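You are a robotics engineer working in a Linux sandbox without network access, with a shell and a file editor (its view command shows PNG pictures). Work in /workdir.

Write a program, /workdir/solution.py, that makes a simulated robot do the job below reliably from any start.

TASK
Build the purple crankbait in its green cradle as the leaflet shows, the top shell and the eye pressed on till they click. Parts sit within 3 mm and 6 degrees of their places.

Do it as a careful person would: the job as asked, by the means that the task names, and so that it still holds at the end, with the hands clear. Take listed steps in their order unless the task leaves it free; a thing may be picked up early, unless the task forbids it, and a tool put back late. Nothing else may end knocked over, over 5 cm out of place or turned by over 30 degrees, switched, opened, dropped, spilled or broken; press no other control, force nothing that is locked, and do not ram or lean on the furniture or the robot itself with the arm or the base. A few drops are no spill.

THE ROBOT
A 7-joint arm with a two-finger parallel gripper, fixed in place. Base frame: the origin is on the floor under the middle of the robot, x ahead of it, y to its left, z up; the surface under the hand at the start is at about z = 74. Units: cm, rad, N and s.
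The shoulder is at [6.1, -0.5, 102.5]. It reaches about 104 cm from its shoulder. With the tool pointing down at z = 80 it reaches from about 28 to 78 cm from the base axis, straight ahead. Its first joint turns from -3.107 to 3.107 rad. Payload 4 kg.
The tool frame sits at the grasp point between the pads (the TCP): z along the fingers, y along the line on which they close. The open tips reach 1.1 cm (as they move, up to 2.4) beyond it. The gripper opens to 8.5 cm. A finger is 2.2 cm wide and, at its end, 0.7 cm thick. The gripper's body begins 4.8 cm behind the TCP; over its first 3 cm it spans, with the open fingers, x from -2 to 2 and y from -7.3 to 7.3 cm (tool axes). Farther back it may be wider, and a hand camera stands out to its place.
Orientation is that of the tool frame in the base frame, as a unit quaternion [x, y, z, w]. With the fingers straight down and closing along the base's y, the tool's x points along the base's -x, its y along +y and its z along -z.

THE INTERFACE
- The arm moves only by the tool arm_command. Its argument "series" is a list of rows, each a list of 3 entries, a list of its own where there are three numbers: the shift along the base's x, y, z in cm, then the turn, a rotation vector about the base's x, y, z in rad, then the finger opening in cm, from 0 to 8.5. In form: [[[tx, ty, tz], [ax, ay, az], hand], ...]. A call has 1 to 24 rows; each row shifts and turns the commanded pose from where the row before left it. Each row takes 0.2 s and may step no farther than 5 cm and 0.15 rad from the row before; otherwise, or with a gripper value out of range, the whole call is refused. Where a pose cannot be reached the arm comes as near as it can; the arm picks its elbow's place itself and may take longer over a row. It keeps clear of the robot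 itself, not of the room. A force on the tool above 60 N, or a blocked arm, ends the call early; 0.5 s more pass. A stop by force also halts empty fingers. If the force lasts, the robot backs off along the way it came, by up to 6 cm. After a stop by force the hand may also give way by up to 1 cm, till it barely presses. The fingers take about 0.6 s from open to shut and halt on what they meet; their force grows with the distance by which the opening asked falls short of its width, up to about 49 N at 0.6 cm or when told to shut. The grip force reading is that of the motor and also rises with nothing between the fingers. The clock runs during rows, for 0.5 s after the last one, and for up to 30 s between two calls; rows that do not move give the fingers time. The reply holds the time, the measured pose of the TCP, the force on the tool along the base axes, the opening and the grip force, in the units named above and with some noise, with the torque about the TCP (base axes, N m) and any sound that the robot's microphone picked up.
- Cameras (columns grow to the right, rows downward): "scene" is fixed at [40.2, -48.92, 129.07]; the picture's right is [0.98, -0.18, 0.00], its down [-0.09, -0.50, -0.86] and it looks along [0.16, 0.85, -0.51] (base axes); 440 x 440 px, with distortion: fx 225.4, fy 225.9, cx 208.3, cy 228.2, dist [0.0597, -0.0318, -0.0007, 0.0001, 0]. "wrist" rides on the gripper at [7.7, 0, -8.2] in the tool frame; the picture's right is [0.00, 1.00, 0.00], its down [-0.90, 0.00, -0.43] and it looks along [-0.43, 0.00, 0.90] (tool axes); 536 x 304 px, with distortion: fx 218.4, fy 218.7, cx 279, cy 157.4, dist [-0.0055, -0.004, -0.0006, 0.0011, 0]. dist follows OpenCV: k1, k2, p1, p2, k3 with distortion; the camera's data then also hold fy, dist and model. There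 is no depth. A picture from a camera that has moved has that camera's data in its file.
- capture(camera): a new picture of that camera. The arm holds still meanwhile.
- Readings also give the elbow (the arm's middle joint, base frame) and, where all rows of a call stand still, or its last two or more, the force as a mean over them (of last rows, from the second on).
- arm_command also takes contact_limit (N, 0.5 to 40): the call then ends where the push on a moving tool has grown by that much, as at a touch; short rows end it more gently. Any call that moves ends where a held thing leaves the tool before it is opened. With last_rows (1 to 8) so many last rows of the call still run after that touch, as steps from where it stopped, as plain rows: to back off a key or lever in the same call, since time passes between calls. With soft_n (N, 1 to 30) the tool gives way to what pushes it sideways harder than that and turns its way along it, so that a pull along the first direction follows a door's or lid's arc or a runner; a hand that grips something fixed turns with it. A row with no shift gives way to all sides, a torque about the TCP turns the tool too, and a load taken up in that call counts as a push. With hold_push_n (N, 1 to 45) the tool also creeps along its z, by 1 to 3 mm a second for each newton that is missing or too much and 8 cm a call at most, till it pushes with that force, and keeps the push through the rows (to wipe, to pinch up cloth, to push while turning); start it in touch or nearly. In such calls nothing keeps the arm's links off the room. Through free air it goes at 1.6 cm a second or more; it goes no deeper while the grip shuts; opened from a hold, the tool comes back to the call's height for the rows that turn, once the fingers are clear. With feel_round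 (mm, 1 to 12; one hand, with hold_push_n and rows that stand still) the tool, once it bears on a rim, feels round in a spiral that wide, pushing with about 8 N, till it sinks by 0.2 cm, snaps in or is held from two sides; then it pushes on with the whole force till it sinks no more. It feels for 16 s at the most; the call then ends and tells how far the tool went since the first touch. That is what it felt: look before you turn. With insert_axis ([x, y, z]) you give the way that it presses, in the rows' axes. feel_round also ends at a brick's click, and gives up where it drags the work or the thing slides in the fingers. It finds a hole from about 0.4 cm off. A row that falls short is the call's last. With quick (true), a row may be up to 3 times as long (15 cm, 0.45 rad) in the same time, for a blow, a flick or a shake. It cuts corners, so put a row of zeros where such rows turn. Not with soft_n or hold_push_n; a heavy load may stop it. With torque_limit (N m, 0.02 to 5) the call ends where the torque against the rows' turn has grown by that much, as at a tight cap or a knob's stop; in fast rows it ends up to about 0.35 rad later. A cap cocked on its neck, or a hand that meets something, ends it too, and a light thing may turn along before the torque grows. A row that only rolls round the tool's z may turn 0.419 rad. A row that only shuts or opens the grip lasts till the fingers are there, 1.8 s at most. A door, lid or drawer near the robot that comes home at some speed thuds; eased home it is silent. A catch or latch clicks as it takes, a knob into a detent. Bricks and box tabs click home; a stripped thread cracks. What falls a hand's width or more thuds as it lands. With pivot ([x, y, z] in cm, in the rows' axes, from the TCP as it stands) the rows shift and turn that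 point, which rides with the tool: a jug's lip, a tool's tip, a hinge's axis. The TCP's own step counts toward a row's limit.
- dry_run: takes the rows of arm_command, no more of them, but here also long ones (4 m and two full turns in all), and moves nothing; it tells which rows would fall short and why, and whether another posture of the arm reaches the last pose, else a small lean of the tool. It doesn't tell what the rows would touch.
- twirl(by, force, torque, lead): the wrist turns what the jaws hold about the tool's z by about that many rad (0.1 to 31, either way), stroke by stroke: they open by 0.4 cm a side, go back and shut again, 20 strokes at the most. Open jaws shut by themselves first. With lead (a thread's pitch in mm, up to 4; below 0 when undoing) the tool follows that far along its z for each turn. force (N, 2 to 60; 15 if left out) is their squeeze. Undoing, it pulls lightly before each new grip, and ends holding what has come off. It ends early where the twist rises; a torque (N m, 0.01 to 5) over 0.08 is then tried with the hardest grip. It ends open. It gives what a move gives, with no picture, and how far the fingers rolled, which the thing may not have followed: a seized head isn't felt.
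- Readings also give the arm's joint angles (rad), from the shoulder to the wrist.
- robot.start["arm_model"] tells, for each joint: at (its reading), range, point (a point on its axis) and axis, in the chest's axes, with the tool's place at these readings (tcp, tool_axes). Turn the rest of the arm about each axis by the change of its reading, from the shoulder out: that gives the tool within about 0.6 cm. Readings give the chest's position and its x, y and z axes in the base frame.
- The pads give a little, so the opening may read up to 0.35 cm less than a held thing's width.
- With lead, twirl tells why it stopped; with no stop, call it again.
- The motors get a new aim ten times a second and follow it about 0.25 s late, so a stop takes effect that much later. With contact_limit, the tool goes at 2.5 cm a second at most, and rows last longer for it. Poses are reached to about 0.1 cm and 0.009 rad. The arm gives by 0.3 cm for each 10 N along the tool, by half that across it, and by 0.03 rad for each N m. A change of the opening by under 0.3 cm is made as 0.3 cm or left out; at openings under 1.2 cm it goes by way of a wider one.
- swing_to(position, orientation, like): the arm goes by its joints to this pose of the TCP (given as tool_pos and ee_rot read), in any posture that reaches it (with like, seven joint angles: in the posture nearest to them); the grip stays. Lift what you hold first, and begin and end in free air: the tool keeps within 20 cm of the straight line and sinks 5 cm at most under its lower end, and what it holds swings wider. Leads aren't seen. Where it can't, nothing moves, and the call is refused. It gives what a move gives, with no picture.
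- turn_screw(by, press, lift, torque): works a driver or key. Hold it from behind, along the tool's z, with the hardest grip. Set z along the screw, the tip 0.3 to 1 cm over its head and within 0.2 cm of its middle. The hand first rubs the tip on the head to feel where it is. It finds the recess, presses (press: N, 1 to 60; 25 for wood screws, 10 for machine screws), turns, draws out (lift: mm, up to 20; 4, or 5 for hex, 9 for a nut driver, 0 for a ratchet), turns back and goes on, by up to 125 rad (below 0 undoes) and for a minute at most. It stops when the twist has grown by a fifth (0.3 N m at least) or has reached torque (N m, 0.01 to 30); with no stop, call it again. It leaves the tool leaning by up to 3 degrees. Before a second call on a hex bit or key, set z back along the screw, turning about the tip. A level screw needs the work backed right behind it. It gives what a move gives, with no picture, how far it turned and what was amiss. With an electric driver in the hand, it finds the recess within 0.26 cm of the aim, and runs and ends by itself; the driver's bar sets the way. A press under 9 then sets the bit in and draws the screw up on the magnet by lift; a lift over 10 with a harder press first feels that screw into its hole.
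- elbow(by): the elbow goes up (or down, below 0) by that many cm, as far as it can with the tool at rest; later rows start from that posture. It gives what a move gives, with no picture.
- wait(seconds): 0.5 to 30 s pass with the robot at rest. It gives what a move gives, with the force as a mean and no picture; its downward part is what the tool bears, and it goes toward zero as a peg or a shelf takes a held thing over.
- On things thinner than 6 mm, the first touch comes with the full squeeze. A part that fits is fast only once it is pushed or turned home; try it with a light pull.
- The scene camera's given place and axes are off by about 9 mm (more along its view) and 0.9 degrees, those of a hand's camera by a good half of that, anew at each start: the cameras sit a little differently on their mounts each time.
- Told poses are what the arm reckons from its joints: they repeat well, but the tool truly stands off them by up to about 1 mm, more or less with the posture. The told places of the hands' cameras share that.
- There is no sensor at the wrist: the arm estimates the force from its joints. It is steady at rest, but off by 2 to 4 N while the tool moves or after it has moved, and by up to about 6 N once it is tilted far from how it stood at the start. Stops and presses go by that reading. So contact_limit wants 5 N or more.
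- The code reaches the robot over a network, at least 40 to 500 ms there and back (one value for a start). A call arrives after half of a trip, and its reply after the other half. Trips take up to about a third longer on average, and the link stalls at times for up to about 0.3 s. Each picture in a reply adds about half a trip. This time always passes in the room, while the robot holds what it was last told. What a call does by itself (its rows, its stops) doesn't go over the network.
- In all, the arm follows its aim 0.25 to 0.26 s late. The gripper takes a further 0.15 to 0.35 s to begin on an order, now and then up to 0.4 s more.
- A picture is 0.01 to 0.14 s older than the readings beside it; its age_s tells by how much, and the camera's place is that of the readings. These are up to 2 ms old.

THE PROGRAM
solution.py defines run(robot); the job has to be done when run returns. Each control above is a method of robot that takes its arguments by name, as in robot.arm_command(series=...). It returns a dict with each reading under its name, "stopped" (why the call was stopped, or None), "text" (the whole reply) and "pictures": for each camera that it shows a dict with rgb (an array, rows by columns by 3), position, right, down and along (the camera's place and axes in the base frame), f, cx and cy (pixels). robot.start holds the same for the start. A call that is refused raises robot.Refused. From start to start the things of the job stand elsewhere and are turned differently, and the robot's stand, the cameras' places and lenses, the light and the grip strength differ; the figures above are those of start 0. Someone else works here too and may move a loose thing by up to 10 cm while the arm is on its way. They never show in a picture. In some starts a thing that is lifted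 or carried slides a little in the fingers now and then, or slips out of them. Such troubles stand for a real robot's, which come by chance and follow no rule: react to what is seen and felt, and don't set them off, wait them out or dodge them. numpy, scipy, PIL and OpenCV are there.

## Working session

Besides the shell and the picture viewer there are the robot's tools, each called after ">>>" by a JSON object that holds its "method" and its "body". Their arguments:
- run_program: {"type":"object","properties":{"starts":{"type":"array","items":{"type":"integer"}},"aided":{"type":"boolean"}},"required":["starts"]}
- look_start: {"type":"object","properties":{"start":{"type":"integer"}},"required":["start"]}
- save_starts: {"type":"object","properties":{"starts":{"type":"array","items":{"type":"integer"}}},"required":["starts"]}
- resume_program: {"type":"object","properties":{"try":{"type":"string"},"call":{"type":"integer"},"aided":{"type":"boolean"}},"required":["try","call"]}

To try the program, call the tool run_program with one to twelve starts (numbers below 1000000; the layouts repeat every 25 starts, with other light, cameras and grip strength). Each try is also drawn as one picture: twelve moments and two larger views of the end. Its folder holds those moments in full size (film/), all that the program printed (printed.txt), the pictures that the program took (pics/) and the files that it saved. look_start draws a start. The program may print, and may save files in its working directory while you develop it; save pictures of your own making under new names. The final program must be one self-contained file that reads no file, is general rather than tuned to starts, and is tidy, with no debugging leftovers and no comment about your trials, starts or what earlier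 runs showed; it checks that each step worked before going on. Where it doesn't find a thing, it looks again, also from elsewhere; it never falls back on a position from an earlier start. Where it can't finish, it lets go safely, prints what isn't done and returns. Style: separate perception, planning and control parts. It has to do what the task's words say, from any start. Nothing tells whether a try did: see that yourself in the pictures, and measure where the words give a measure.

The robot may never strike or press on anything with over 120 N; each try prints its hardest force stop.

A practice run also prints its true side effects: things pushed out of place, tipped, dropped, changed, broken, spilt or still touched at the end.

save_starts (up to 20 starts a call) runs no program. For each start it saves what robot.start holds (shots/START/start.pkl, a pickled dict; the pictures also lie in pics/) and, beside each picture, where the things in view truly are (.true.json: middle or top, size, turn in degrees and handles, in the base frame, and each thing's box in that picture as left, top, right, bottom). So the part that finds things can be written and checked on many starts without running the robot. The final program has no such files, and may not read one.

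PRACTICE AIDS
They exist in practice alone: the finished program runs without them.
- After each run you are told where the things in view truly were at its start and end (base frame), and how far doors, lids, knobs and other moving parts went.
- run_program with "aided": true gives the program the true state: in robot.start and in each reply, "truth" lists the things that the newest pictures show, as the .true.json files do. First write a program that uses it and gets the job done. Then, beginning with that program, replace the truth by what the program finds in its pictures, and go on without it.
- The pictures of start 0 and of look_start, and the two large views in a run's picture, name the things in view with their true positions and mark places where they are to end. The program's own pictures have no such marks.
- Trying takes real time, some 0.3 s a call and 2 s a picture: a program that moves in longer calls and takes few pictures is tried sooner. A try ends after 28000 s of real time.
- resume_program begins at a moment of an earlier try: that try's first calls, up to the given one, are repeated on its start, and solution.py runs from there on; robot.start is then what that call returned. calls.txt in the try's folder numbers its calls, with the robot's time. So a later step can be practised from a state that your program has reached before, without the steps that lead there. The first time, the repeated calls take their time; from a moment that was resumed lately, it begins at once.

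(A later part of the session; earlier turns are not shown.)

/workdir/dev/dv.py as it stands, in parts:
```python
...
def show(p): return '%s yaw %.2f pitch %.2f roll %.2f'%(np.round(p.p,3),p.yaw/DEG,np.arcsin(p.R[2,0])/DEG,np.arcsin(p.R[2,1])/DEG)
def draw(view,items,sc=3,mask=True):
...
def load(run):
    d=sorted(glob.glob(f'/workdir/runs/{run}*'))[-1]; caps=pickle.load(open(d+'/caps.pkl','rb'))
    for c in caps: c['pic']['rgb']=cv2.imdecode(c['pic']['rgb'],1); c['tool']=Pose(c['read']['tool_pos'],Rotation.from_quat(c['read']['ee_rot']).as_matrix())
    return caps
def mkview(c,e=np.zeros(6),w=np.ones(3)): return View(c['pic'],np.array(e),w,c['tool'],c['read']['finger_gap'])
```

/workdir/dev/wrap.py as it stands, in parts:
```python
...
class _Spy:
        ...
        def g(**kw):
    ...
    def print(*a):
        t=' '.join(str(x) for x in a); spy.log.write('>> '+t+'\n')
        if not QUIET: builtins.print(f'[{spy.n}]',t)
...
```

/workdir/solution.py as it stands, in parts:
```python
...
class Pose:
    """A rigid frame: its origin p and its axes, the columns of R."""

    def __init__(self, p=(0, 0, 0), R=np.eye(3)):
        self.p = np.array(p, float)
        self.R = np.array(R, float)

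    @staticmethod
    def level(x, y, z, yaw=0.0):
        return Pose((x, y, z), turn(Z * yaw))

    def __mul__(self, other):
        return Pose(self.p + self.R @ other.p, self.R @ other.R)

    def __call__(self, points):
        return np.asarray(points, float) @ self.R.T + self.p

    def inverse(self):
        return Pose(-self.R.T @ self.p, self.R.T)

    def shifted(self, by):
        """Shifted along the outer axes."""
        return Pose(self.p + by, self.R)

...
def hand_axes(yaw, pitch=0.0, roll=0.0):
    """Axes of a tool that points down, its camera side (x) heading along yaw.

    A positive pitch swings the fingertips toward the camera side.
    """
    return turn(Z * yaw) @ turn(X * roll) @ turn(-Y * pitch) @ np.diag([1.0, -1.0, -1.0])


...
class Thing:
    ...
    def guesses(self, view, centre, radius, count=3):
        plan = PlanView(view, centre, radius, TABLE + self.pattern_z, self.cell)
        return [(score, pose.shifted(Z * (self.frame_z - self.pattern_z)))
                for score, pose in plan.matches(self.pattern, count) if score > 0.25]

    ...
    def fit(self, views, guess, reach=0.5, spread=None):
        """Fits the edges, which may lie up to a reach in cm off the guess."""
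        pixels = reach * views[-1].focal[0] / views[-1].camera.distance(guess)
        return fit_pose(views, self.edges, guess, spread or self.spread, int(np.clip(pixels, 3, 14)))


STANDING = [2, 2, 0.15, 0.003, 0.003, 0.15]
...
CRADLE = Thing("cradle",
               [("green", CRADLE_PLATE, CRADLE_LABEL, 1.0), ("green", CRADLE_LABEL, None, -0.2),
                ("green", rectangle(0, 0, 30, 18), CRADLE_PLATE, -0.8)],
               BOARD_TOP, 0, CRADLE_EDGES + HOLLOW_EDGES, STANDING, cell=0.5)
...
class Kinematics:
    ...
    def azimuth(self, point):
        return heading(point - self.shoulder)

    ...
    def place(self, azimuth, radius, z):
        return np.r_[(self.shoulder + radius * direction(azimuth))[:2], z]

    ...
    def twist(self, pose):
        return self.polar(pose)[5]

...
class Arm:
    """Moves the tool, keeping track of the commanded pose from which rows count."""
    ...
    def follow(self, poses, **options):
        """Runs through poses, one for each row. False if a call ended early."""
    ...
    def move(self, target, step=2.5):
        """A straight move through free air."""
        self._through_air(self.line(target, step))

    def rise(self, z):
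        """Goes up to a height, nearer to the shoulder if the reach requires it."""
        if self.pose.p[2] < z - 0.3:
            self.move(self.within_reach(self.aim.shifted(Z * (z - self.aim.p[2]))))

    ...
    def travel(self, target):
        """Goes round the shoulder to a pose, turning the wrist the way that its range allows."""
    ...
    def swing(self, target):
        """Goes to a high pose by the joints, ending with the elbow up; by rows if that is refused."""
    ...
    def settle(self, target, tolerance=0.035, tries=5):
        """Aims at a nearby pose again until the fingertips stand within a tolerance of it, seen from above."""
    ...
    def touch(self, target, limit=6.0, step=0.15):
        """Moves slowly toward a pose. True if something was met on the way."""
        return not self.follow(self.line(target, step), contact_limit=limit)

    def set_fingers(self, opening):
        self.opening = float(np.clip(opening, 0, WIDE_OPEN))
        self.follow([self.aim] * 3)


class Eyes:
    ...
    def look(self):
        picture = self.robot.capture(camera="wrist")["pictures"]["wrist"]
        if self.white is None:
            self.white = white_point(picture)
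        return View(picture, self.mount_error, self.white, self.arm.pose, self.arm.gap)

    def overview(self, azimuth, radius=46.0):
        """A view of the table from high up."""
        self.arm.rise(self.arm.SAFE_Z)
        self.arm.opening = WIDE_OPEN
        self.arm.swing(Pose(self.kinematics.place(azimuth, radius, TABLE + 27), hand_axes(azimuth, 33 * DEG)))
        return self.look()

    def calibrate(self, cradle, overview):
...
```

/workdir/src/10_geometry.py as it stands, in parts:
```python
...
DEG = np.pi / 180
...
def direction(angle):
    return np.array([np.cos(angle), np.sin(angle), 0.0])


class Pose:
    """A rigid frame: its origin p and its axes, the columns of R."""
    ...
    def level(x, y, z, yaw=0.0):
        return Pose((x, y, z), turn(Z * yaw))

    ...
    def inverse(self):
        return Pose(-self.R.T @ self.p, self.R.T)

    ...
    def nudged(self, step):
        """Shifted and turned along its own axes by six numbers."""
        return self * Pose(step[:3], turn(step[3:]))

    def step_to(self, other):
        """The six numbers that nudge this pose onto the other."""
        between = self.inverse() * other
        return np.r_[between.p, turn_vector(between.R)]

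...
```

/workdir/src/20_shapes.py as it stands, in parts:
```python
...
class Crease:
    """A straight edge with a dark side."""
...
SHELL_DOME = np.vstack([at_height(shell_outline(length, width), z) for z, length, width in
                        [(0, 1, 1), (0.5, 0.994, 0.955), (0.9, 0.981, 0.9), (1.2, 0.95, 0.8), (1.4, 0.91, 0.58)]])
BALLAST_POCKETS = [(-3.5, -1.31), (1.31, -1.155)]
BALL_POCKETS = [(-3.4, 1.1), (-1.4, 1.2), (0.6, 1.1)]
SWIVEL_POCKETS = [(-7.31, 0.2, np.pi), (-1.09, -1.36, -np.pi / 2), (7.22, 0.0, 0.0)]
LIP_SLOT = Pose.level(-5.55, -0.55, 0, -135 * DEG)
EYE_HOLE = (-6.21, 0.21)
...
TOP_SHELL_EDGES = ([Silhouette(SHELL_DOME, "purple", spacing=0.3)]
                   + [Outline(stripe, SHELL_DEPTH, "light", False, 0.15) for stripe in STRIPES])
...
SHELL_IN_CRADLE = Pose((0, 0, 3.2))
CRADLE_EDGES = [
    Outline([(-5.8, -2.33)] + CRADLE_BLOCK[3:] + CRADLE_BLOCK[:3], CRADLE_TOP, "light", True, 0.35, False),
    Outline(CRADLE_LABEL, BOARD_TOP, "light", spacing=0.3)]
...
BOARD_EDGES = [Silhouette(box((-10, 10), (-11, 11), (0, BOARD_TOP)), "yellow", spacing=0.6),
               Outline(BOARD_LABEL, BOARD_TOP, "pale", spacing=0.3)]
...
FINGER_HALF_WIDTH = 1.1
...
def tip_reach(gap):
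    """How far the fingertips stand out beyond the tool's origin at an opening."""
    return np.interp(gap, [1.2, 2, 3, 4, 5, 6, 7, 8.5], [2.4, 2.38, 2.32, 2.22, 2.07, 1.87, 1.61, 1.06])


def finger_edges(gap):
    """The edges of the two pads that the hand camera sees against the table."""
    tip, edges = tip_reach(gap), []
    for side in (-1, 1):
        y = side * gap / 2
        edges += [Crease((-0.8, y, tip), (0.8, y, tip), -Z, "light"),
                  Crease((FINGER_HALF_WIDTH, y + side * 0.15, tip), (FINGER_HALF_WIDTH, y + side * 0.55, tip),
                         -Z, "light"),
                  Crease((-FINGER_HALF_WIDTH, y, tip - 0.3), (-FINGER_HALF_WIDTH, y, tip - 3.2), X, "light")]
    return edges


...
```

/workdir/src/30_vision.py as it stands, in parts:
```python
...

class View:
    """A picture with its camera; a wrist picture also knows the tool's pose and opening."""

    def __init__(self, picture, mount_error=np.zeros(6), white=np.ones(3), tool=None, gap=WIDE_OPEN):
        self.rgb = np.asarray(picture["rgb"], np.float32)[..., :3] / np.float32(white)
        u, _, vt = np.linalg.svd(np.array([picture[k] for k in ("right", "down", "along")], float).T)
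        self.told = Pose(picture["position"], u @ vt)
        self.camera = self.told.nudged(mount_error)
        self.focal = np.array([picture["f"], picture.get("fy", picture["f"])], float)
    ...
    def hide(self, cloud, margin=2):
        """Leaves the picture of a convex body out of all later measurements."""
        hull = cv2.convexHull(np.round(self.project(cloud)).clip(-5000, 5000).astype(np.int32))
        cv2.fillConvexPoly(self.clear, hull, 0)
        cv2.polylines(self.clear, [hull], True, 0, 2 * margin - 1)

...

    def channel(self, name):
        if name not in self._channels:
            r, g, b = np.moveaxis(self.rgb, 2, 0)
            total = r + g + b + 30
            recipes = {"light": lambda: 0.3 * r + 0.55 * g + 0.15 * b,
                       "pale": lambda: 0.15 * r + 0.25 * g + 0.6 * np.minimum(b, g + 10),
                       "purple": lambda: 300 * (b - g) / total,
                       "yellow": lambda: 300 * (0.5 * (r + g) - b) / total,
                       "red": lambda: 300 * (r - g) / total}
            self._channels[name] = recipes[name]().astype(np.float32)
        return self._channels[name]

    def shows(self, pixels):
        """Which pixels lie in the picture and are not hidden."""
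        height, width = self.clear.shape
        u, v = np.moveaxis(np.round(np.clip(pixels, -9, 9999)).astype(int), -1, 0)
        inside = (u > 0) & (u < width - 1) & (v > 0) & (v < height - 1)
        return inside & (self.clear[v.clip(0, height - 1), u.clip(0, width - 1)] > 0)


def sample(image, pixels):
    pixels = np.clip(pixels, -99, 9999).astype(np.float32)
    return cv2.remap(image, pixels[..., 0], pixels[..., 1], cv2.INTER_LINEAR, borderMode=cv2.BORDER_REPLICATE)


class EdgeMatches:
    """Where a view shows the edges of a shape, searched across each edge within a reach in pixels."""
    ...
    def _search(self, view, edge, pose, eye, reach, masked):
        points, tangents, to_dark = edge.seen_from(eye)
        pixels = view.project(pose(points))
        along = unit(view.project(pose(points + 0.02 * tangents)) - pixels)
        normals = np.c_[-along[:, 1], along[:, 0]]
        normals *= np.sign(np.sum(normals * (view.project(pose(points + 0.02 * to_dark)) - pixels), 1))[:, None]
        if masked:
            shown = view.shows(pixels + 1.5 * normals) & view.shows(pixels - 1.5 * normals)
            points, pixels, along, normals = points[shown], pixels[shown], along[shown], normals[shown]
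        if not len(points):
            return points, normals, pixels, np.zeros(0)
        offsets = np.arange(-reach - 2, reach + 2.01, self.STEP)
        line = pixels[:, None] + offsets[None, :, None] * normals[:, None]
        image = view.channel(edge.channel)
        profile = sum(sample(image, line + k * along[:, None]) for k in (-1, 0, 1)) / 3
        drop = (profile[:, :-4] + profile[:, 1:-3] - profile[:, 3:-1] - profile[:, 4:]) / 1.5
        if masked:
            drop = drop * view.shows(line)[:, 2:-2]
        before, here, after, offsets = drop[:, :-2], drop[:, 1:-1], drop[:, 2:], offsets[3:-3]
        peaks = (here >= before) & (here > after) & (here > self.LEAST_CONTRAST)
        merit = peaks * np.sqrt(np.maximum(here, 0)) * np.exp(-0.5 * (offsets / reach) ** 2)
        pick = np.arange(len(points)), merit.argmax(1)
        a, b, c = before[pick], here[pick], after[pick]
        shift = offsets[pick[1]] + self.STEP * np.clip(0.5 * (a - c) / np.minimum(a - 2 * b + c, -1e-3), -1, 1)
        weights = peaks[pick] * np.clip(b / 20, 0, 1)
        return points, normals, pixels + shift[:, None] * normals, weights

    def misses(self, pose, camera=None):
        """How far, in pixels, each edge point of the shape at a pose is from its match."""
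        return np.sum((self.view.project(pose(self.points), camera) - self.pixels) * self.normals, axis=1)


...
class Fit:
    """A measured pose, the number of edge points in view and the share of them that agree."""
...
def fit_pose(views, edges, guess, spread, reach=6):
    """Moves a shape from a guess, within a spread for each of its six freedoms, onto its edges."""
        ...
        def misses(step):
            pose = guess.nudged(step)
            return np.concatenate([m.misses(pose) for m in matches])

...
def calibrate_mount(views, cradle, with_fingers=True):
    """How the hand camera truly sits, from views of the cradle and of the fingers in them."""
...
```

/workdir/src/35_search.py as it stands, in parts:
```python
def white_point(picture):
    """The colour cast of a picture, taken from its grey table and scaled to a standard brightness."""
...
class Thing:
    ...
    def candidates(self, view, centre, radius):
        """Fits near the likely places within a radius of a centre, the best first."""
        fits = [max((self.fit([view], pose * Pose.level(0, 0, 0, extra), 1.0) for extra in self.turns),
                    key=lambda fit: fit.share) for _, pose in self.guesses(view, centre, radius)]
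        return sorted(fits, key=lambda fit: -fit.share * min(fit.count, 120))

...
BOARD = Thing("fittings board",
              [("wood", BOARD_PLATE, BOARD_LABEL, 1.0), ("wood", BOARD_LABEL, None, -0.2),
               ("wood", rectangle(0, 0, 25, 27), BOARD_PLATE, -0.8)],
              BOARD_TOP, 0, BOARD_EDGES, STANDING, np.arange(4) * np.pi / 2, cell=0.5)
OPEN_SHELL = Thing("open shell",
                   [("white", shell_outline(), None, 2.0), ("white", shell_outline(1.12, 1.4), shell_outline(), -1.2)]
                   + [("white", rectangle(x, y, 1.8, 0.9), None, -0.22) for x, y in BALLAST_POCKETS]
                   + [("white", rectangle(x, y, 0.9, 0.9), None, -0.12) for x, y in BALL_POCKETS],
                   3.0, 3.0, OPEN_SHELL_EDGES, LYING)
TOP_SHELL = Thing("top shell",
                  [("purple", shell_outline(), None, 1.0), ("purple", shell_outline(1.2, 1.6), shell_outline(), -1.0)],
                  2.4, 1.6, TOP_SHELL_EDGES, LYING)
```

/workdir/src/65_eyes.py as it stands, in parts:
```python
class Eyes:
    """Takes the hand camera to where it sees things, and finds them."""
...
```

>>> {"method": "run_program", "body": {"starts": [0,4,7,12,16,23], "aided": true}}

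```text
start 0: the program ran to its end; ended at 54 s after 19 calls; force stops 0; side effects: none; picture: runs/007_start0/film.png
truly, at the start (base frame, cm): lure cradle middle [65.6, 19.2, 75.2], turned -175.0 degrees; open lure shell middle [66.6, 52.0, 76.7], turned 83.0 degrees; rattle ball middle [60.6, -2.6, 76.5], turned -4.0 degrees; rattle ball middle [60.3, -7.6, 76.5], turned -4.0 degrees; rattle ball middle [59.9, -12.6, 76.5], turned -4.0 degrees; lead ballast middle [72.8, -3.4, 76.7], turned -4.0 degrees; lead ballast middle [72.4, -8.4, 76.7], turned -4.0 degrees; brass swivel middle [66.1, -2.9, 76.5], turned -4.0 degrees; brass swivel middle [65.8, -7.9, 76.5], turned -4.0 degrees; brass swivel middle [65.5, -12.9, 76.5], turned -4.0 degrees; diving lip middle [73.2, -14.9, 77.2], turned -4.0 degrees; top lure shell middle [74.8, 57.0, 75.9], turned 97.0 degrees; crankbait eye middle [61.9, -16.7, 76.3], turned -94.0 degrees
truly, at the end (base frame, cm): lure cradle middle [65.6, 19.2, 75.2], turned -175.0 degrees; open lure shell middle [66.6, 52.0, 76.7], turned 83.0 degrees; lead ballast middle [72.8, -3.4, 76.7], turned -4.0 degrees; lead ballast middle [72.4, -8.4, 76.7], turned -4.0 degrees; brass swivel middle [66.1, -2.9, 76.5], turned -4.0 degrees; brass swivel middle [65.8, -7.9, 76.5], turned -4.0 degrees; brass swivel middle [65.5, -12.9, 76.5], turned -4.0 degrees; diving lip middle [73.2, -14.9, 77.2], turned -4.0 degrees; top lure shell middle [74.8, 57.0, 75.9], turned 97.0 degrees; crankbait eye middle [61.9, -16.7, 76.3], turned -94.0 degrees; shell board middle [73.2, 46.8, 75.3], turned -86.0 degrees

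start 4: the program ran to its end; ended at 53 s after 19 calls; force stops 0; side effects: none; picture: runs/007_start4/film.png
truly, at the start (base frame, cm): lure cradle middle [65.8, 25.9, 75.2], turned 11.0 degrees; open lure shell middle [55.2, 67.5, 76.3], turned 126.0 degrees; rattle ball middle [60.1, 6.7, 76.5], turned -14.0 degrees; rattle ball middle [58.9, 1.8, 76.5], turned -14.0 degrees; rattle ball middle [57.6, -3.0, 76.5], turned -14.0 degrees; lead ballast middle [71.9, 3.7, 76.7], turned -14.0 degrees; lead ballast middle [70.7, -1.2, 76.7], turned -14.0 degrees; brass swivel middle [65.5, 5.3, 76.5], turned -14.0 degrees; brass swivel middle [64.2, 0.5, 76.5], turned -14.0 degrees; brass swivel middle [63.0, -4.4, 76.5], turned -14.0 degrees; diving lip middle [70.3, -7.8, 77.2], turned -14.0 degrees; top lure shell middle [66.7, 54.8, 76.5], turned -112.0 degrees; crankbait eye middle [58.8, -7.4, 76.3], turned -104.0 degrees; fittings board middle [65.6, -0.9, 75.2], turned -104.0 degrees
truly, at the end (base frame, cm): lure cradle middle [65.8, 25.9, 75.2], turned 11.0 degrees; open lure shell middle [55.2, 67.5, 76.3], turned 126.0 degrees; diving lip middle [70.3, -7.8, 77.2], turned -14.0 degrees; top lure shell middle [66.7, 54.8, 76.5], turned -112.0 degrees; shell board middle [62.1, 56.6, 75.3], turned -112.0 degrees

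start 7: the program ran to its end; ended at 54 s after 19 calls; force stops 0; side effects: none; picture: runs/007_start7/film.png
truly, at the start (base frame, cm): lure cradle middle [67.4, 9.0, 75.2], turned -175.0 degrees; open lure shell middle [64.1, 38.8, 76.6], turned 146.0 degrees; rattle ball middle [62.5, -6.2, 76.5], turned -4.0 degrees; rattle ball middle [62.1, -11.1, 76.5], turned -4.0 degrees; rattle ball middle [61.7, -16.1, 76.5], turned -4.0 degrees; lead ballast middle [74.7, -7.1, 76.7], turned -4.0 degrees; lead ballast middle [74.3, -12.1, 76.7], turned -4.0 degrees; brass swivel middle [68.0, -6.6, 76.5], turned -4.0 degrees; brass swivel middle [67.6, -11.6, 76.5], turned -4.0 degrees; brass swivel middle [67.2, -16.5, 76.5], turned -4.0 degrees; diving lip middle [75.0, -18.6, 77.2], turned -4.0 degrees; top lure shell middle [74.7, 47.3, 76.5], turned -58.0 degrees; crankbait eye middle [63.6, -20.3, 76.3], turned -94.0 degrees; fittings board middle [69.2, -12.7, 75.2], turned -94.0 degrees
truly, at the end (base frame, cm): lure cradle middle [67.4, 9.0, 75.2], turned -175.0 degrees; open lure shell middle [64.1, 38.8, 76.6], turned 146.0 degrees; diving lip middle [75.0, -18.6, 77.2], turned -4.0 degrees; top lure shell middle [74.7, 47.3, 76.5], turned -58.0 degrees; shell board middle [70.4, 44.7, 75.3], turned -58.0 degrees

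start 12: the program ran to its end; ended at 51 s after 19 calls; force stops 0; side effects: none; picture: runs/007_start12/film.png
truly, at the start (base frame, cm): lure cradle middle [34.7, -56.1, 75.2], turned -82.0 degrees; open lure shell middle [68.7, -53.9, 76.5], turned -19.0 degrees; rattle ball middle [13.8, -56.6, 76.5], turned -89.0 degrees; rattle ball middle [8.8, -56.7, 76.5], turned -89.0 degrees; rattle ball middle [3.8, -56.7, 76.5], turned -89.0 degrees; lead ballast middle [14.0, -68.8, 76.7], turned -89.0 degrees; lead ballast middle [9.0, -68.8, 76.7], turned -89.0 degrees; brass swivel middle [13.9, -62.1, 76.5], turned -89.0 degrees; brass swivel middle [8.9, -62.2, 76.5], turned -89.0 degrees; brass swivel middle [3.9, -62.3, 76.5], turned -89.0 degrees; diving lip middle [2.5, -70.2, 77.2], turned -89.0 degrees; top lure shell middle [65.2, -68.0, 76.4], turned -51.0 degrees; crankbait eye middle [-0.2, -59.0, 76.3], turned -179.0 degrees; fittings board middle [7.9, -63.9, 75.2], turned -179.0 degrees
truly, at the end (base frame, cm): lure cradle middle [34.7, -56.1, 75.2], turned -82.0 degrees; open lure shell middle [68.7, -53.9, 76.5], turned -19.0 degrees; diving lip middle [2.5, -70.2, 77.2], turned -89.0 degrees; top lure shell middle [65.2, -68.0, 76.4], turned -51.0 degrees; shell board middle [62.3, -60.5, 75.3], turned 153.0 degrees

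start 16: the program ran to its end; ended at 56 s after 19 calls; force stops 0; side effects: none; picture: runs/007_start16/film.png
truly, at the start (base frame, cm): lure cradle middle [55.0, -0.2, 75.2], turned -179.0 degrees; open lure shell middle [62.8, 21.3, 76.5], turned 28.0 degrees; rattle ball middle [52.9, -31.3, 76.5], turned 17.0 degrees; rattle ball middle [54.3, -36.1, 76.5], turned 17.0 degrees; lead ballast middle [63.1, -22.9, 76.7], turned 17.0 degrees; lead ballast middle [64.5, -27.7, 76.7], turned 17.0 degrees; brass swivel middle [58.1, -29.7, 76.5], turned 17.0 degrees; brass swivel middle [59.6, -34.4, 76.5], turned 17.0 degrees; diving lip middle [67.6, -33.6, 77.2], turned 17.0 degrees; top lure shell middle [70.1, 33.8, 76.3], turned -165.0 degrees; crankbait eye middle [57.6, -39.2, 76.3], turned -73.0 degrees; towel tray middle [38.5, -80.7, 75.1], turned -90.0 degrees
truly, at the end (base frame, cm): lure cradle middle [55.0, -0.2, 75.2], turned -179.0 degrees; open lure shell middle [62.8, 21.3, 76.5], turned 28.0 degrees; lead ballast middle [63.1, -22.9, 76.7], turned 17.0 degrees; lead ballast middle [64.5, -27.7, 76.7], turned 17.0 degrees; brass swivel middle [59.6, -34.4, 76.5], turned 17.0 degrees; diving lip middle [67.6, -33.6, 77.2], turned 17.0 degrees; top lure shell middle [70.1, 33.8, 76.3], turned -165.0 degrees; crankbait eye middle [57.6, -39.2, 76.3], turned -73.0 degrees; shell board middle [70.6, 27.6, 75.3], turned -85.0 degrees

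start 23: the program ran to its end; ended at 59 s after 19 calls; force stops 0; side effects: none; picture: runs/007_start23/film.png
truly, at the start (base frame, cm): lure cradle middle [41.3, -48.3, 75.2], turned -33.0 degrees; open lure shell middle [68.5, -17.2, 76.5], turned -16.0 degrees; lead ballast middle [31.9, -61.8, 76.7], turned -26.0 degrees; lead ballast middle [29.7, -66.3, 76.7], turned -26.0 degrees; brass swivel middle [25.9, -58.9, 76.5], turned -26.0 degrees; brass swivel middle [23.7, -63.4, 76.5], turned -26.0 degrees; brass swivel middle [21.5, -67.8, 76.5], turned -26.0 degrees; diving lip middle [27.9, -72.7, 77.2], turned -26.0 degrees; top lure shell middle [69.7, -31.7, 76.5], turned -153.0 degrees; crankbait eye middle [16.7, -70.0, 76.3], turned -116.0 degrees; shell board middle [67.4, -27.3, 75.3], turned -153.0 degrees
truly, at the end (base frame, cm): lure cradle middle [41.3, -48.3, 75.2], turned -33.0 degrees; open lure shell middle [68.5, -17.2, 76.5], turned -16.0 degrees; lead ballast middle [31.9, -61.8, 76.7], turned -26.0 degrees; lead ballast middle [29.7, -66.3, 76.7], turned -26.0 degrees; brass swivel middle [25.9, -58.9, 76.5], turned -26.0 degrees; brass swivel middle [23.7, -63.4, 76.5], turned -26.0 degrees; brass swivel middle [21.5, -67.8, 76.5], turned -26.0 degrees; diving lip middle [27.9, -72.7, 77.2], turned -26.0 degrees; top lure shell middle [69.7, -31.7, 76.5], turned -153.0 degrees; crankbait eye middle [16.7, -70.0, 76.3], turned -116.0 degrees; shell board middle [67.4, -27.3, 75.3], turned -153.0 degrees; crankbait leaflet middle [73.8, -59.2, 87.3], turned -131.0 degrees
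```

```bash
cd /workdir; cat > dev/t4.py <<'E'
exec(open('/workdir/dev/dv.py').read())
import time
ims=[]
for d in sorted(glob.glob('runs/*'))[-6:]:
    caps=load(d[5:]); w=white_point(caps[0]['pic']); print(d,w)
    T={t['name']:t for c in caps for t in (c['truth']['things'] if isinstance(c['truth'],dict) else c['truth'])}
    if not ims:
        for c in caps: print('  mount',Eyes.MOUNT.step_to(c['tool'].inverse()*View(c['pic']).told),white_point(c['pic']))
    t=T['lure cradle']; cr=Pose.level(*t['centre'][:2],74,t['yaw']*DEG)
    for wf in (False,True):
        vs=[mkview(c,w=w) for c in caps[:6]]; e,f=calibrate_mount(vs,cr,wf)
        tipc=Eyes.MOUNT.nudged(e).inverse()([0,0,2.4]); g=Fit(vs[3].tool,[EdgeMatches(vs[3],finger_edges(vs[3].gap),vs[3].tool,3,False)])
        print('  ',e,'tip',tipc,cr.step_to(f.pose),round(f.share,2),round(g.share,2))
    vs=[mkview(c,e,w) for c in caps]
    for th,n,k in ((BOARD,'fittings board',7),(OPEN_SHELL,'open lure shell',8),(OPEN_SHELL,'open lure shell',9),(TOP_SHELL,'top lure shell',8),(TOP_SHELL,'top lure shell',9)):
        t0=time.time(); c=th.candidates(vs[k],vs[k].tool.p+direction(vs[k].tool.yaw)*18,32)
        print('  ',n,T.get(n,{}).get('centre'),T.get(n,{}).get('yaw'),show(c[0].pose) if c else None,[round(x.share,2) for x in c],round(time.time()-t0,1))
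    ims.append(draw(vs[8],[],1,False))
cv2.imwrite('/tmp/a.png',np.vstack([np.hstack(ims[:3]),np.hstack(ims[3:])]))
E
python3 dev/t4.py; cut -c1-150 $(ls -d runs/*|tail -1)/log.txt | head -8
```

```text
runs/007_start0 [0.942 0.917 0.839]
  mount [ 0.047 -0.004  0.022 -0.    -0.001 -0.001] [0.942 0.917 0.839]
  mount [-0.011  0.063  0.005  0.002  0.001 -0.   ] [0.883 0.856 0.777]
  mount [ 0.084 -0.068 -0.006 -0.    -0.001  0.001] [0.79  0.768 0.699]
  mount [-0.001  0.033  0.048  0.    -0.     0.001] [0.881 0.858 0.78 ]
  mount [-0.067 -0.012  0.016 -0.001  0.002  0.001] [0.918 0.888 0.807]
  mount [ 0.031 -0.06  -0.028  0.    -0.    -0.   ] [1.057 1.026 0.93 ]
  mount [ 0.033 -0.042 -0.042  0.    -0.001 -0.   ] [0.952 0.924 0.837]
  mount [ 0.058  0.023 -0.006  0.001 -0.001 -0.001] [1.019 0.986 0.897]
  mount [ 0.051  0.018  0.003 -0.    -0.002 -0.001] [0.818 0.8   0.74 ]
  mount [ 0.015  0.041  0.026  0.     0.001 -0.   ] [0.797 0.784 0.73 ]
   [-0.263 -0.002  0.363 -0.006 -0.003 -0.005] tip [ 0.294  2.309 12.533] [ 0.022 -0.011  0.033 -0.004 -0.001 -0.008] 1.0 0.93
   [-0.284  0.006  0.339 -0.006 -0.003 -0.005] tip [ 0.306  2.301 12.557] [ 0.025 -0.011  0.054 -0.003 -0.    -0.007] 1.0 0.93
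   fittings board [67.4, -9.0, 75.2] -94.0 [67.301 -8.986 74.373] yaw -93.66 pitch -0.07 roll -0.26 [0.99, 0.31, 0.25] 0.2
   open lure shell [66.6, 52.0, 76.7] 83.0 [66.555 52.105 77.091] yaw 83.81 pitch -6.29 roll -1.10 [0.99, 0.38, 0.33] 0.3
   open lure shell [66.6, 52.0, 76.7] 83.0 [66.566 52.081 77.114] yaw 83.55 pitch -6.57 roll -1.37 [1.0, 0.31, 0.29] 0.3
   top lure shell [74.8, 57.0, 75.9] 97.0 None [] 0.1
   top lure shell [74.8, 57.0, 75.9] 97.0 [75.03  57.033 74.948] yaw 97.24 pitch -6.58 roll 0.26 [0.98, 0.29, 0.19] 0.2
runs/007_start12 [0.971 0.917 0.861]
   [ 0.395 -0.278  0.486  0.013 -0.003  0.003] tip [-0.349  2.83  12.361] [ 0.067 -0.062  0.106 -0.005 -0.001 -0.012] 1.0 0.46
   [ 0.381 -0.269  0.541  0.014 -0.002  0.003] tip [-0.342  2.833 12.302] [ 0.073 -0.061  0.058 -0.005 -0.001 -0.012] 0.99 0.46
   fittings board [7.9, -63.9, 75.2] -179.0 [  7.819 -63.908  74.39 ] yaw -179.22 pitch -0.08 roll -0.25 [1.0, 0.29, 0.23] 0.2
   open lure shell [68.7, -53.9, 76.5] -19.0 [ 68.612 -53.829  77.179] yaw -19.37 pitch -1.75 roll -11.86 [1.0, 0.29, 0.21] 0.2
   open lure shell [68.7, -53.9, 76.5] -19.0 [ 68.709 -53.851  77.09 ] yaw -19.41 pitch -1.81 roll -11.62 [1.0, 0.3, 0.23] 0.3
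   top lure shell [65.2, -68.0, 76.4] -51.0 None [] 0.1
   top lure shell [65.2, -68.0, 76.4] -51.0 [ 65.203 -69.038  74.81 ] yaw -51.30 pitch -4.83 roll -5.80 [0.94, 0.27, 0.24] 0.2
runs/007_start16 [0.894 0.901 0.879]
   [0.157 0.207 0.006 0.006 0.005 0.001] tip [-0.224  2.252 12.863] [-0.105  0.03   0.069 -0.001  0.001 -0.011] 1.0 0.82
   [0.142 0.283 0.02  0.009 0.006 0.001] tip [-0.216  2.221 12.841] [-0.112  0.032  0.059  0.001  0.001 -0.011] 1.0 0.93
   fittings board [60.0, -30.1, 75.2] -73.0 [ 60.156 -30.06   74.431] yaw -73.13 pitch 0.14 roll -0.16 [0.94, 0.27, 0.26] 0.2
   open lure shell [62.8, 21.3, 76.5] 28.0 [62.816 21.283 77.165] yaw 27.99 pitch 6.52 roll -2.09 [1.0, 0.3, 0.28] 0.2
   open lure shell [62.8, 21.3, 76.5] 28.0 [62.844 21.321 77.077] yaw 28.20 pitch 6.94 roll -3.32 [1.0, 0.27, 0.27] 0.2
   top lure shell [70.1, 33.8, 76.3] -165.0 [70.887 33.897 75.028] yaw -165.09 pitch 0.01 roll 6.57 [0.97, 0.39, 0.35] 0.2
   top lure shell [70.1, 33.8, 76.3] -165.0 [70.465 33.719 75.281] yaw -164.91 pitch 0.24 roll 6.20 [0.97, 0.33, 0.31] 0.2
runs/007_start23 [0.995 0.941 0.872]
   [ 0.353  0.084 -0.328 -0.004 -0.002  0.008] tip [-0.303  2.256 13.22 ] [ 0.042  0.002  0.053 -0.004 -0.    -0.005] 1.0 0.93
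   [ 0.317  0.083 -0.301 -0.003 -0.001  0.009] tip [-0.282  2.26  13.191] [ 0.045  0.001  0.031 -0.005 -0.    -0.004] 1.0 0.93
   fittings board [24.7, -65.0, 75.2] -116.0 [ 24.751 -64.81   74.346] yaw -116.26 pitch 0.20 roll -0.53 [0.99, 0.27] 0.2
   open lure shell [68.5, -17.2, 76.5] -16.0 [ 68.535 -17.151  76.919] yaw -15.82 pitch -0.76 roll -13.64 [0.99, 0.29, 0.23] 0.2
   open lure shell [68.5, -17.2, 76.5] -16.0 [ 68.561 -17.07   76.803] yaw -16.11 pitch 0.04 roll -13.50 [1.0, 0.31, 0.25] 0.3
   top lure shell [69.7, -31.7, 76.5] -153.0 [ 69.952 -31.894  75.42 ] yaw -153.29 pitch 0.23 roll -0.53 [0.99, 0.35, 0.33] 0.2
   top lure shell [69.7, -31.7, 76.5] -153.0 [ 69.849 -31.811  75.349] yaw -152.85 pitch -0.22 roll 2.28 [0.99, 0.33, 0.31] 0.3
runs/007_start4 [0.906 0.854 0.796]
   [ 0.609  0.086  0.54   0.002 -0.001  0.002] tip [-0.586  2.322 12.339] [-0.02  -0.061 -0.011 -0.004  0.     0.001] 0.99 0.61
   [0.555 0.145 0.567 0.004 0.001 0.003] tip [-0.555  2.297 12.305] [-0.015 -0.061 -0.026 -0.004 -0.     0.002] 0.99 0.93
   fittings board [65.6, -0.9, 75.2] -104.0 [65.659 -0.984 74.28 ] yaw -104.46 pitch -0.14 roll -0.27 [0.87, 0.26, 0.07] 0.2
   open lure shell [55.2, 67.5, 76.3] 126.0 [64.021 19.479 76.34 ] yaw 23.67 pitch 4.89 roll 12.88 [0.2] 0.2
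   open lure shell [55.2, 67.5, 76.3] 126.0 [55.185 67.487 76.697] yaw 125.52 pitch -8.56 roll -5.88 [1.0, 0.28, 0.27] 0.2
   top lure shell [66.7, 54.8, 76.5] -112.0 [67.062 54.831 75.517] yaw -112.68 pitch 0.85 roll 0.74 [0.94, 0.35] 0.2
   top lure shell [66.7, 54.8, 76.5] -112.0 [67.077 54.813 75.346] yaw -111.94 pitch -0.11 roll 0.07 [0.96, 0.34, 0.33] 0.2
runs/007_start7 [0.97  1.056 1.072]
   [-0.105  0.406  0.959 -0.006 -0.001  0.004] tip [ 0.128  1.912 11.934] [-0.072 -0.009  0.106 -0.003  0.     0.006] 0.99 0.71
   [-0.14   0.477  0.989 -0.002 -0.     0.005] tip [ 0.149  1.884 11.898] [-0.08  -0.004  0.085 -0.001  0.001  0.005] 0.99 0.72
   fittings board [69.2, -12.7, 75.2] -94.0 [ 69.313 -12.774  74.308] yaw -94.41 pitch -0.06 roll -0.23 [1.0, 0.29, 0.18] 0.2
   open lure shell [64.1, 38.8, 76.6] 146.0 [64.162 38.681 77.258] yaw 145.61 pitch -3.66 roll -8.59 [1.0, 0.34, 0.27] 0.2
   open lure shell [64.1, 38.8, 76.6] 146.0 [64.18  38.755 77.108] yaw 145.41 pitch -4.08 roll -9.27 [1.0, 0.33, 0.29] 0.2
   top lure shell [74.7, 47.3, 76.5] -58.0 None [] 0.1
   top lure shell [74.7, 47.3, 76.5] -58.0 [74.99  47.422 75.698] yaw -58.99 pitch 0.97 roll 1.70 [0.97, 0.39, 0.37] 0.2
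1 swing t8.2 {} p[45.7, 4.93, 100.96] F[-0.3, -1.8, 0.7] gap 8.51/0.1 q3 0.099 q7 -0.021 
2 capture #0
>> [67.984  8.99  75.182] y-174.40 p-0.28 r-0.06 0.9968847352024922
3 swing t11.4 {} p[67.58, -2.23, 86.93] F[1.0, 0.0, 3.6] gap 8.51/0.1 q3 -0.01 q7 0.417 
4 capture #1
5 swing t15.1 {} p[64.4, 19.56, 86.98] F[-0.8, -1.0, 2.6] gap 8.51/0.0 q3 0.009 q7 -0.393 
6 capture #2
7 swing t18.5 {} p[65.98, 8.68, 86.98] F[-1.8, -2.1, 2.0] gap 8.51/0.0 q3 -0.002 q7 -0.005 
```

View /tmp/a.png

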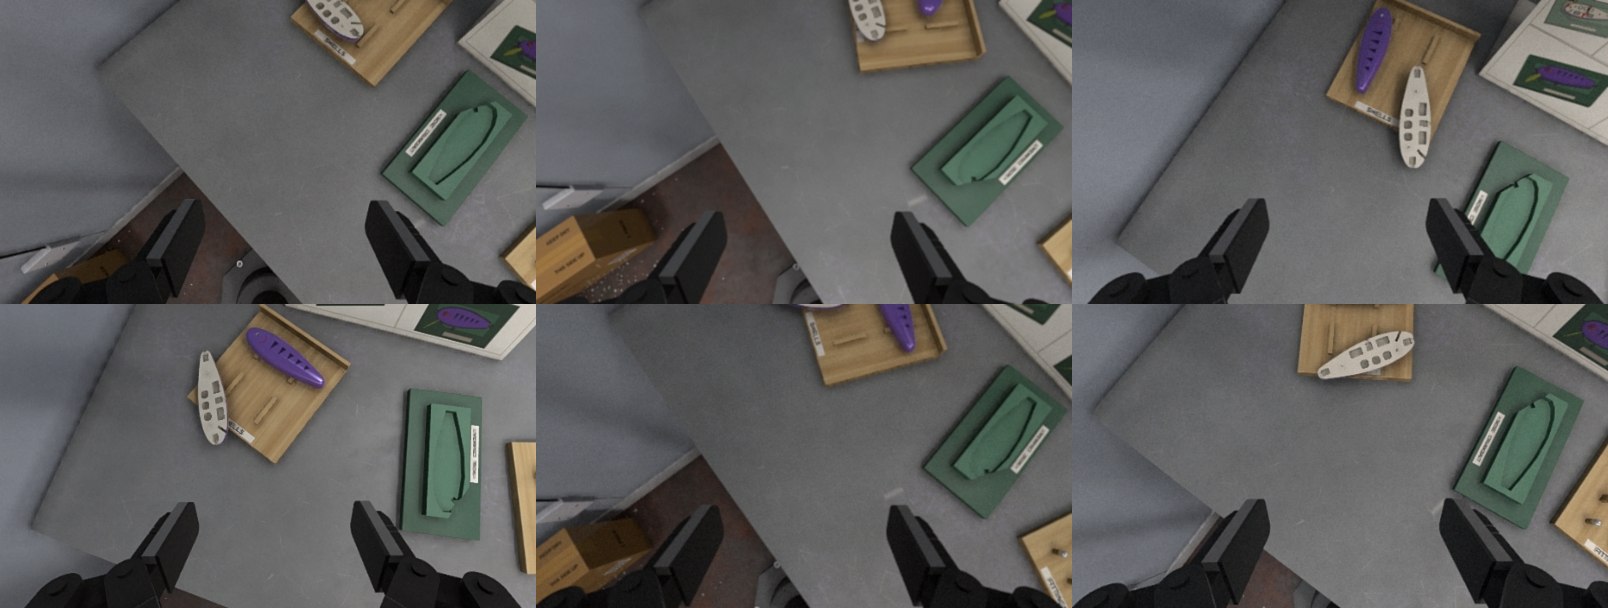

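```bash
cd /workdir; cat > dev/t5.py <<'E'
exec(open('/workdir/dev/dv.py').read())
def chan(self,name):
    key=(name,G,RATIO)
    if key not in self._channels:
        r,g,b=np.moveaxis(110*(self.rgb/110)**G,2,0); total=(r+g+b+30)/300 if RATIO else 1
        self._channels[key]={'light':.3*r+.55*g+.15*b,'pale':0.15 * r + 0.25 * g + 0.6 * np.minimum(b, g + 10),'purple':(b-g)/total,'yellow':(.5*(r+g)-b)/total}[name].astype(np.float32)
    return self._channels[key]
View.channel=chan
def bias(vs,edges,pose):
    r=np.concatenate([(lambda m:m.misses(pose if pose else v.tool)[m.weights>0])(EdgeMatches(v,edges,pose if pose else v.tool,3,pose is not None)) for v in vs]); return '%5.2f/%.2f'%(np.median(r),np.median(abs(r-np.median(r))))
for d in sorted(glob.glob('runs/007*')):
    caps=load(d[5:]); w=white_point(caps[0]['pic'])
    T={t['name']:t for c in caps for t in (c['truth']['things'] if isinstance(c['truth'],dict) else c['truth'])}
    for c in caps: c['tool']=View(c['pic']).told*Eyes.MOUNT.inverse()
    t=T['lure cradle']; cr=Pose.level(*t['centre'][:2],74,t['yaw']*DEG)
    for G,RATIO in ((1,1),(1,0),(2.2,0)):
        vs=[mkview(c,w=w) for c in caps[:6]]; e,f=calibrate_mount(vs,cr,False); vs=[mkview(c,e,w) for c in caps]
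        t=T['fittings board']; b=fit_pose([vs[7]],BOARD_EDGES,Pose.level(*t['centre'][:2],f.pose.p[2],t['yaw']*DEG),[1,1,0,0,0,.1])
        t=T['top lure shell']; tp=fit_pose([vs[9]],TOP_SHELL_EDGES,Pose.level(*t['centre'][:2],f.pose.p[2]+1.8,t['yaw']*DEG),[1,1,0,0,0,.1])
        fe=finger_edges(vs[0].gap)
        print(d[9:],G,RATIO,e[:3],'z %.2f'%f.pose.p[2],'fingers',*[bias(vs,fe[k::3],None) for k in range(3)],'label',bias(vs[:6],CRADLE_EDGES[1:],f.pose),'board',bias([vs[7]],BOARD_EDGES[:1],b.pose),'top',bias([vs[9]],TOP_SHELL_EDGES[:1],tp.pose) if t['tilt']==0 else '')
E
python3 dev/t5.py
```

```text
start0 1 1 [-0.263 -0.002  0.364] z 74.03 fingers  0.30/0.12 -3.58/0.07 -0.20/0.12 label -0.14/0.08 board -0.64/0.19 top 
start0 1 0 [-0.263 -0.002  0.364] z 74.03 fingers  0.30/0.12 -3.58/0.07 -0.20/0.12 label -0.14/0.08 board  0.10/0.12 top 
start0 2.2 0 [-0.261 -0.005  0.354] z 74.05 fingers  0.42/0.09 -3.48/0.05 -0.02/0.10 label  0.03/0.08 board  0.53/0.11 top 
start12 1 1 [ 0.395 -0.279  0.486] z 74.11 fingers -0.74/0.09  1.77/0.39 -0.42/0.18 label -0.28/0.08 board -0.65/0.17 top 
start12 1 0 [ 0.395 -0.279  0.486] z 74.11 fingers -0.74/0.09  1.77/0.39 -0.42/0.18 label -0.28/0.08 board  0.09/0.10 top 
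start12 2.2 0 [ 0.397 -0.291  0.487] z 74.11 fingers -0.33/0.10  2.13/0.66 -0.12/0.15 label  0.00/0.07 board  0.61/0.17 top 
start16 1 1 [0.157 0.207 0.007] z 74.07 fingers -0.63/0.21 -1.05/0.13 -0.26/0.14 label -0.22/0.12 board -0.74/0.20 top 
start16 1 0 [0.157 0.207 0.007] z 74.07 fingers -0.63/0.21 -1.05/0.13 -0.26/0.14 label -0.22/0.12 board -0.02/0.10 top 
start16 2.2 0 [0.158 0.186 0.015] z 74.07 fingers -0.27/0.23 -0.23/1.21 -0.06/0.14 label  0.03/0.12 board  0.45/0.09 top 
start23 1 1 [ 0.353  0.084 -0.328] z 74.05 fingers -0.56/0.40 -1.34/1.75 -0.06/0.33 label -0.11/0.08 board -0.46/0.29 top  0.32/0.19
start23 1 0 [ 0.353  0.084 -0.328] z 74.05 fingers -0.56/0.40 -1.34/1.75 -0.06/0.33 label -0.11/0.08 board  0.09/0.14 top  0.29/0.15
start23 2.2 0 [ 0.357  0.082 -0.334] z 74.06 fingers -0.37/0.34  0.21/1.96  0.07/0.32 label  0.00/0.08 board  0.61/0.15 top  0.60/0.37
start4 1 1 [0.609 0.086 0.54 ] z 73.99 fingers -0.10/0.54  2.63/0.73  0.04/0.55 label -0.25/0.11 board -0.75/0.32 top  0.35/0.15
start4 1 0 [0.609 0.086 0.54 ] z 73.99 fingers -0.10/0.54  2.63/0.73  0.04/0.55 label -0.25/0.11 board  0.07/0.14 top  0.24/0.16
start4 2.2 0 [0.612 0.084 0.529] z 74.01 fingers  0.25/0.51  2.05/0.81  0.31/0.60 label -0.00/0.10 board  0.54/0.24 top  0.25/0.29
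start7 1 1 [-0.105  0.406  0.959] z 74.11 fingers -0.50/0.51  0.91/0.59 -0.11/0.72 label -0.15/0.09 board -0.36/0.16 top  0.10/0.13
start7 1 0 [-0.105  0.406  0.959] z 74.11 fingers -0.50/0.51  0.91/0.59 -0.11/0.72 label -0.15/0.09 board  0.21/0.15 top  0.12/0.14
start7 2.2 0 [-0.107  0.402  0.955] z 74.11 fingers -0.26/0.53  0.55/0.96  0.05/0.72 label  0.03/0.08 board  0.58/0.23 top  0.33/0.21
```

```bash
cd /workdir; python3 - <<'E'
p='src/30_vision.py'; s=open(p).read()
a=s.index('    def channel(self'); b=s.index('    def shows')
s=s[:a]+'''    def channel(self, name):
        if name not in self._channels:
            self._channels[name] = self.rgb @ np.float32(CHANNELS[name])
        return self._channels[name]

'''+s[b:]
s=s.replace('''class View:''','''CHANNELS = {"light": (0.3, 0.55, 0.15), "pale": (0.1, 0.4, 0.5), "purple": (0, -1, 1),
            "yellow": (0.5, 0.5, -1), "red": (1, -1, 0), "lime": (-0.5, 1.5, -1)}


class View:''')
s=s.replace('''        profile = sum(sample(image, line + k * along[:, None]) for k in (-1, 0, 1)) / 3
        drop = (profile[:, :-4] + profile[:, 1:-3] - profile[:, 3:-1] - profile[:, 4:]) / 1.5
        if masked:
            drop = drop * view.shows(line)[:, 2:-2]
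        before, here, after, offsets = drop[:, :-2], drop[:, 1:-1], drop[:, 2:], offsets[3:-3]
        peaks = (here >= before) & (here > after) & (here > self.LEAST_CONTRAST)
        merit = peaks * np.sqrt(np.maximum(here, 0)) * np.exp(-0.5 * (offsets / reach) ** 2)
''','''        profile = sum(sample(image, line + k * along[:, None]) for k in (-1, 0, 1)) / 3
        contrast = self._drop(profile)[:, 1:-1]
        # A lens blurs light, not picture values: brightness edges are located with the gamma undone.
        drop = self._drop(profile ** 2.2 if edge.channel in ("light", "pale") else profile)
        before, here, after, offsets = drop[:, :-2], drop[:, 1:-1], drop[:, 2:], offsets[3:-3]
        peaks = (here >= before) & (here > after) & (contrast > self.LEAST_CONTRAST)
        if masked:
            peaks &= view.shows(line)[:, 3:-3]
        merit = peaks * np.sqrt(np.maximum(contrast, 0)) * np.exp(-0.5 * (offsets / reach) ** 2)
''')
s=s.replace('np.clip(b / 20, 0, 1)','np.clip(contrast[pick] / 20, 0, 1)')
s=s.replace('''    def misses(self, pose, camera=None):''','''    @staticmethod
    def _drop(profile):
        return (profile[:, :-4] + profile[:, 1:-3] - profile[:, 3:-1] - profile[:, 4:]) / 1.5

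    def misses(self, pose, camera=None):''')
open(p,'w').write(s)
p='src/20_shapes.py'; s=open(p).read()
s=s.replace("""                  Crease((FINGER_HALF_WIDTH, y + side * 0.15, tip), (FINGER_HALF_WIDTH, y + side * 0.55, tip),
                         -Z, "light"),
""","")
open(p,'w').write(s)
E
cat > dev/x6.py <<'E'
def grip_at(x,z,width,yaw=0,pitch=0):
    R=hand_axes(yaw,pitch); return Pose(np.array([x,0,z])-R[:,2]*tip_reach(width),R)
def tr(*names):
    T=SPY.truth; T=T['things'] if isinstance(T,dict) else T
    for t in T or []:
        if any(n in t['name'] for n in names): print('   T',t['name'],t['centre'],t['yaw'],t['tilt'],t['foot_top_z'])
def run(robot):
    arm=Arm(robot); eyes=Eyes(robot,arm); K=arm.kinematics
    p=robot.start['pictures']['scene']; g=CRADLE.guesses(View(p,white=white_point(p)),(35,0),80)[0][1]
    az=K.azimuth(g.p)
    v=eyes.overview(az,46); f=CRADLE.candidates(v,g.p,25)[0]
    cr=eyes.calibrate(f.pose,v).pose; print('CAL',eyes.mount_error.round(4).tolist(),show(cr))
    v=eyes.overview(az-0.5,52); board=BOARD.candidates(v,K.place(az-.5,62,74),30)[0].pose
    v=eyes.overview(az+0.5,58); sh=OPEN_SHELL.candidates(v,K.place(az+.5,65,74),30)[0].pose; top=TOP_SHELL.candidates(v,K.place(az+.5,65,74),30)[0].pose
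    def chk(v): print('   mount',Eyes.MOUNT.step_to(v.tool.inverse()*v.told)[:3])
    def flip(a,b,x,z,w): return min((grip_at(x,z,w,y) for y in (0,np.pi)),key=lambda G:max(abs(K.twist(a*G)),abs(K.twist(b*G))))
    def pick(thing,pose,rel,dest,x,z,w,op,sq):
        G=flip(pose*rel,dest,x,z,w); arm.rise(86); arm.set_fingers(op)
        t=pose*rel*G; arm.swing(t.shifted(Z*(86-t.p[2]))); arm.move(t.shifted(Z*3.5-3*t.R[:,0]))
        v=eyes.look(); f=thing.fit([v],pose); chk(v); print('pick',show(f.pose),round(f.share,2))
        t=f.pose*rel*G; arm.move(t.shifted(Z*3)); arm.settle(t); arm.set_fingers(w-sq); print('   gap',arm.gap,arm.squeeze,arm.force)
        H=arm.pose.inverse()*f.pose*rel
        arm.move(arm.aim.shifted(Z*1.5),0.5); arm.move(arm.aim.shifted(Z*4)); 
        arm.travel((dest*H.inverse()).shifted(Z*5)); t=dest*H.inverse(); arm.move(t.shifted(Z*3.2-2*t.R[:,0]))
        return f.pose,H
    sh,H=pick(OPEN_SHELL,sh,Pose(),cr*SHELL_IN_CRADLE,-1.6,-0.55,5.1,7,0.6)
    v=eyes.look(); f=OPEN_SHELL.fit([v],arm.pose*H); print('inhand',H.step_to(arm.pose.inverse()*f.pose),f.share); H=arm.pose.inverse()*f.pose
    v.hide(f.pose(SHELL_DOME*[1,1,-1])); f=CRADLE.fit([v],cr); print('cradle',cr.step_to(f.pose),f.share,f.count)
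    t=f.pose*SHELL_IN_CRADLE*H.inverse(); arm.move(t.shifted(Z*1.2)); print('touch',arm.touch(t.shifted(-Z*.6)),arm.pose.p-t.p); arm.set_fingers(6.2); arm.move(arm.aim.shifted(Z*4))
    v=eyes.look(); sh=OPEN_SHELL.fit([v],cr*SHELL_IN_CRADLE).pose; c=fit_pose([v],CRADLE_EDGES,cr,STANDING,3); print('seated',(c.pose*SHELL_IN_CRADLE).step_to(sh)); tr('cradle','open')
    Q=np.pi/2
    jobs=[('ballast',Pose.level(x,5,2.65,Q),Pose.level(*p,0),0,-.2,1.1) for x,p in zip((-6,-1),BALLAST_POCKETS)]
    jobs+=[('rattle',Pose.level(x,-7.2,2.5,Q),Pose.level(*p,0),0,-.2,1.2) for x,p in zip((-6,-1,4),BALL_POCKETS)]
    jobs+=[('swivel',Pose.level(x,-2.6,2.55,Q),Pose.level(*p[:2],0,p[2]),0,-.2,.9) for x,p in zip((-6,-1,4),SWIVEL_POCKETS)]
    jobs+=[('lip',Pose.level(5.5,3,3.2,Q),LIP_SLOT*Pose((.12,0,0)),3.7,.6,.3)]
    for name,home,seat,x,z,w in jobs:
        board,H=pick(BOARD,board,home,sh*seat,x,z,w,w+1.3,0.35)
        v=eyes.look(); f=OPEN_SHELL.fit([v],sh,.3,STANDING); print(name,'shell',sh.step_to(f.pose),round(f.share,2),f.count); sh=f.pose
        t=sh*seat*H.inverse(); arm.move(t.shifted(Z*2.5)); arm.settle(t.shifted(Z*.85)); print('   touch',arm.touch(t.shifted(-Z*.5),5),arm.pose.p-t.p); arm.set_fingers(arm.gap+.45); arm.move(arm.aim.shifted(Z*3.5))
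        v=eyes.look(); print('   want',(sh*seat).p)
    tr('ball','swivel','lip')
    top,H=pick(TOP_SHELL,top,Pose(),sh,-1.6,.15,5.1,7,0.6)
    v=eyes.look(); f=TOP_SHELL.fit([v],arm.pose*H); print('inhand',H.step_to(arm.pose.inverse()*f.pose),f.share); H=arm.pose.inverse()*f.pose
    v.hide(f.pose(SHELL_DOME)); f=OPEN_SHELL.fit([v],sh,.3,STANDING); print('shell',sh.step_to(f.pose),f.share,f.count)
    t=sh*H.inverse(); arm.move(t.shifted(Z*3)); arm.settle(t.shifted(Z*1.2)); print('touch',arm.touch(t.shifted(-Z*.6)),arm.pose.p-t.p,arm.clicks); eyes.look()
    for k in range(6): arm.follow([arm.aim.shifted(-Z*.3)]); print('   ',arm.pose.p-t.p,arm.force,arm.clicks)
    arm.follow([arm.pose]); arm.set_fingers(6.2); arm.move(arm.aim.shifted(Z*4)); v=eyes.look(); f=TOP_SHELL.fit([v],sh); print('top',sh.step_to(f.pose),f.share); tr('shell')
    seat=Pose((*EYE_HOLE,1.4))
    board,H=pick(BOARD,board,Pose.level(8,-5,2.3,Q),sh*seat,0,.1,1.3,2.6,0.6); eyes.look(); tr('eye'); print((arm.pose*H).p)
    t=sh*seat*H.inverse(); arm.settle(t.shifted(Z*.85)); print('touch',arm.touch(t.shifted(-Z*.6)),arm.pose.p-t.p,arm.clicks); eyes.look()
    for k in range(5): arm.follow([arm.aim.shifted(-Z*.3)]); print('   ',arm.pose.p-t.p,arm.force,arm.clicks)
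    arm.follow([arm.pose]); arm.set_fingers(2.2); arm.move(arm.aim.shifted(Z*4)); eyes.look(); tr('eye')
E
cat src/*.py dev/x6.py dev/wrap.py > solution.py; echo "QUIET=True" >> solution.py
```

```text
(no output)
```

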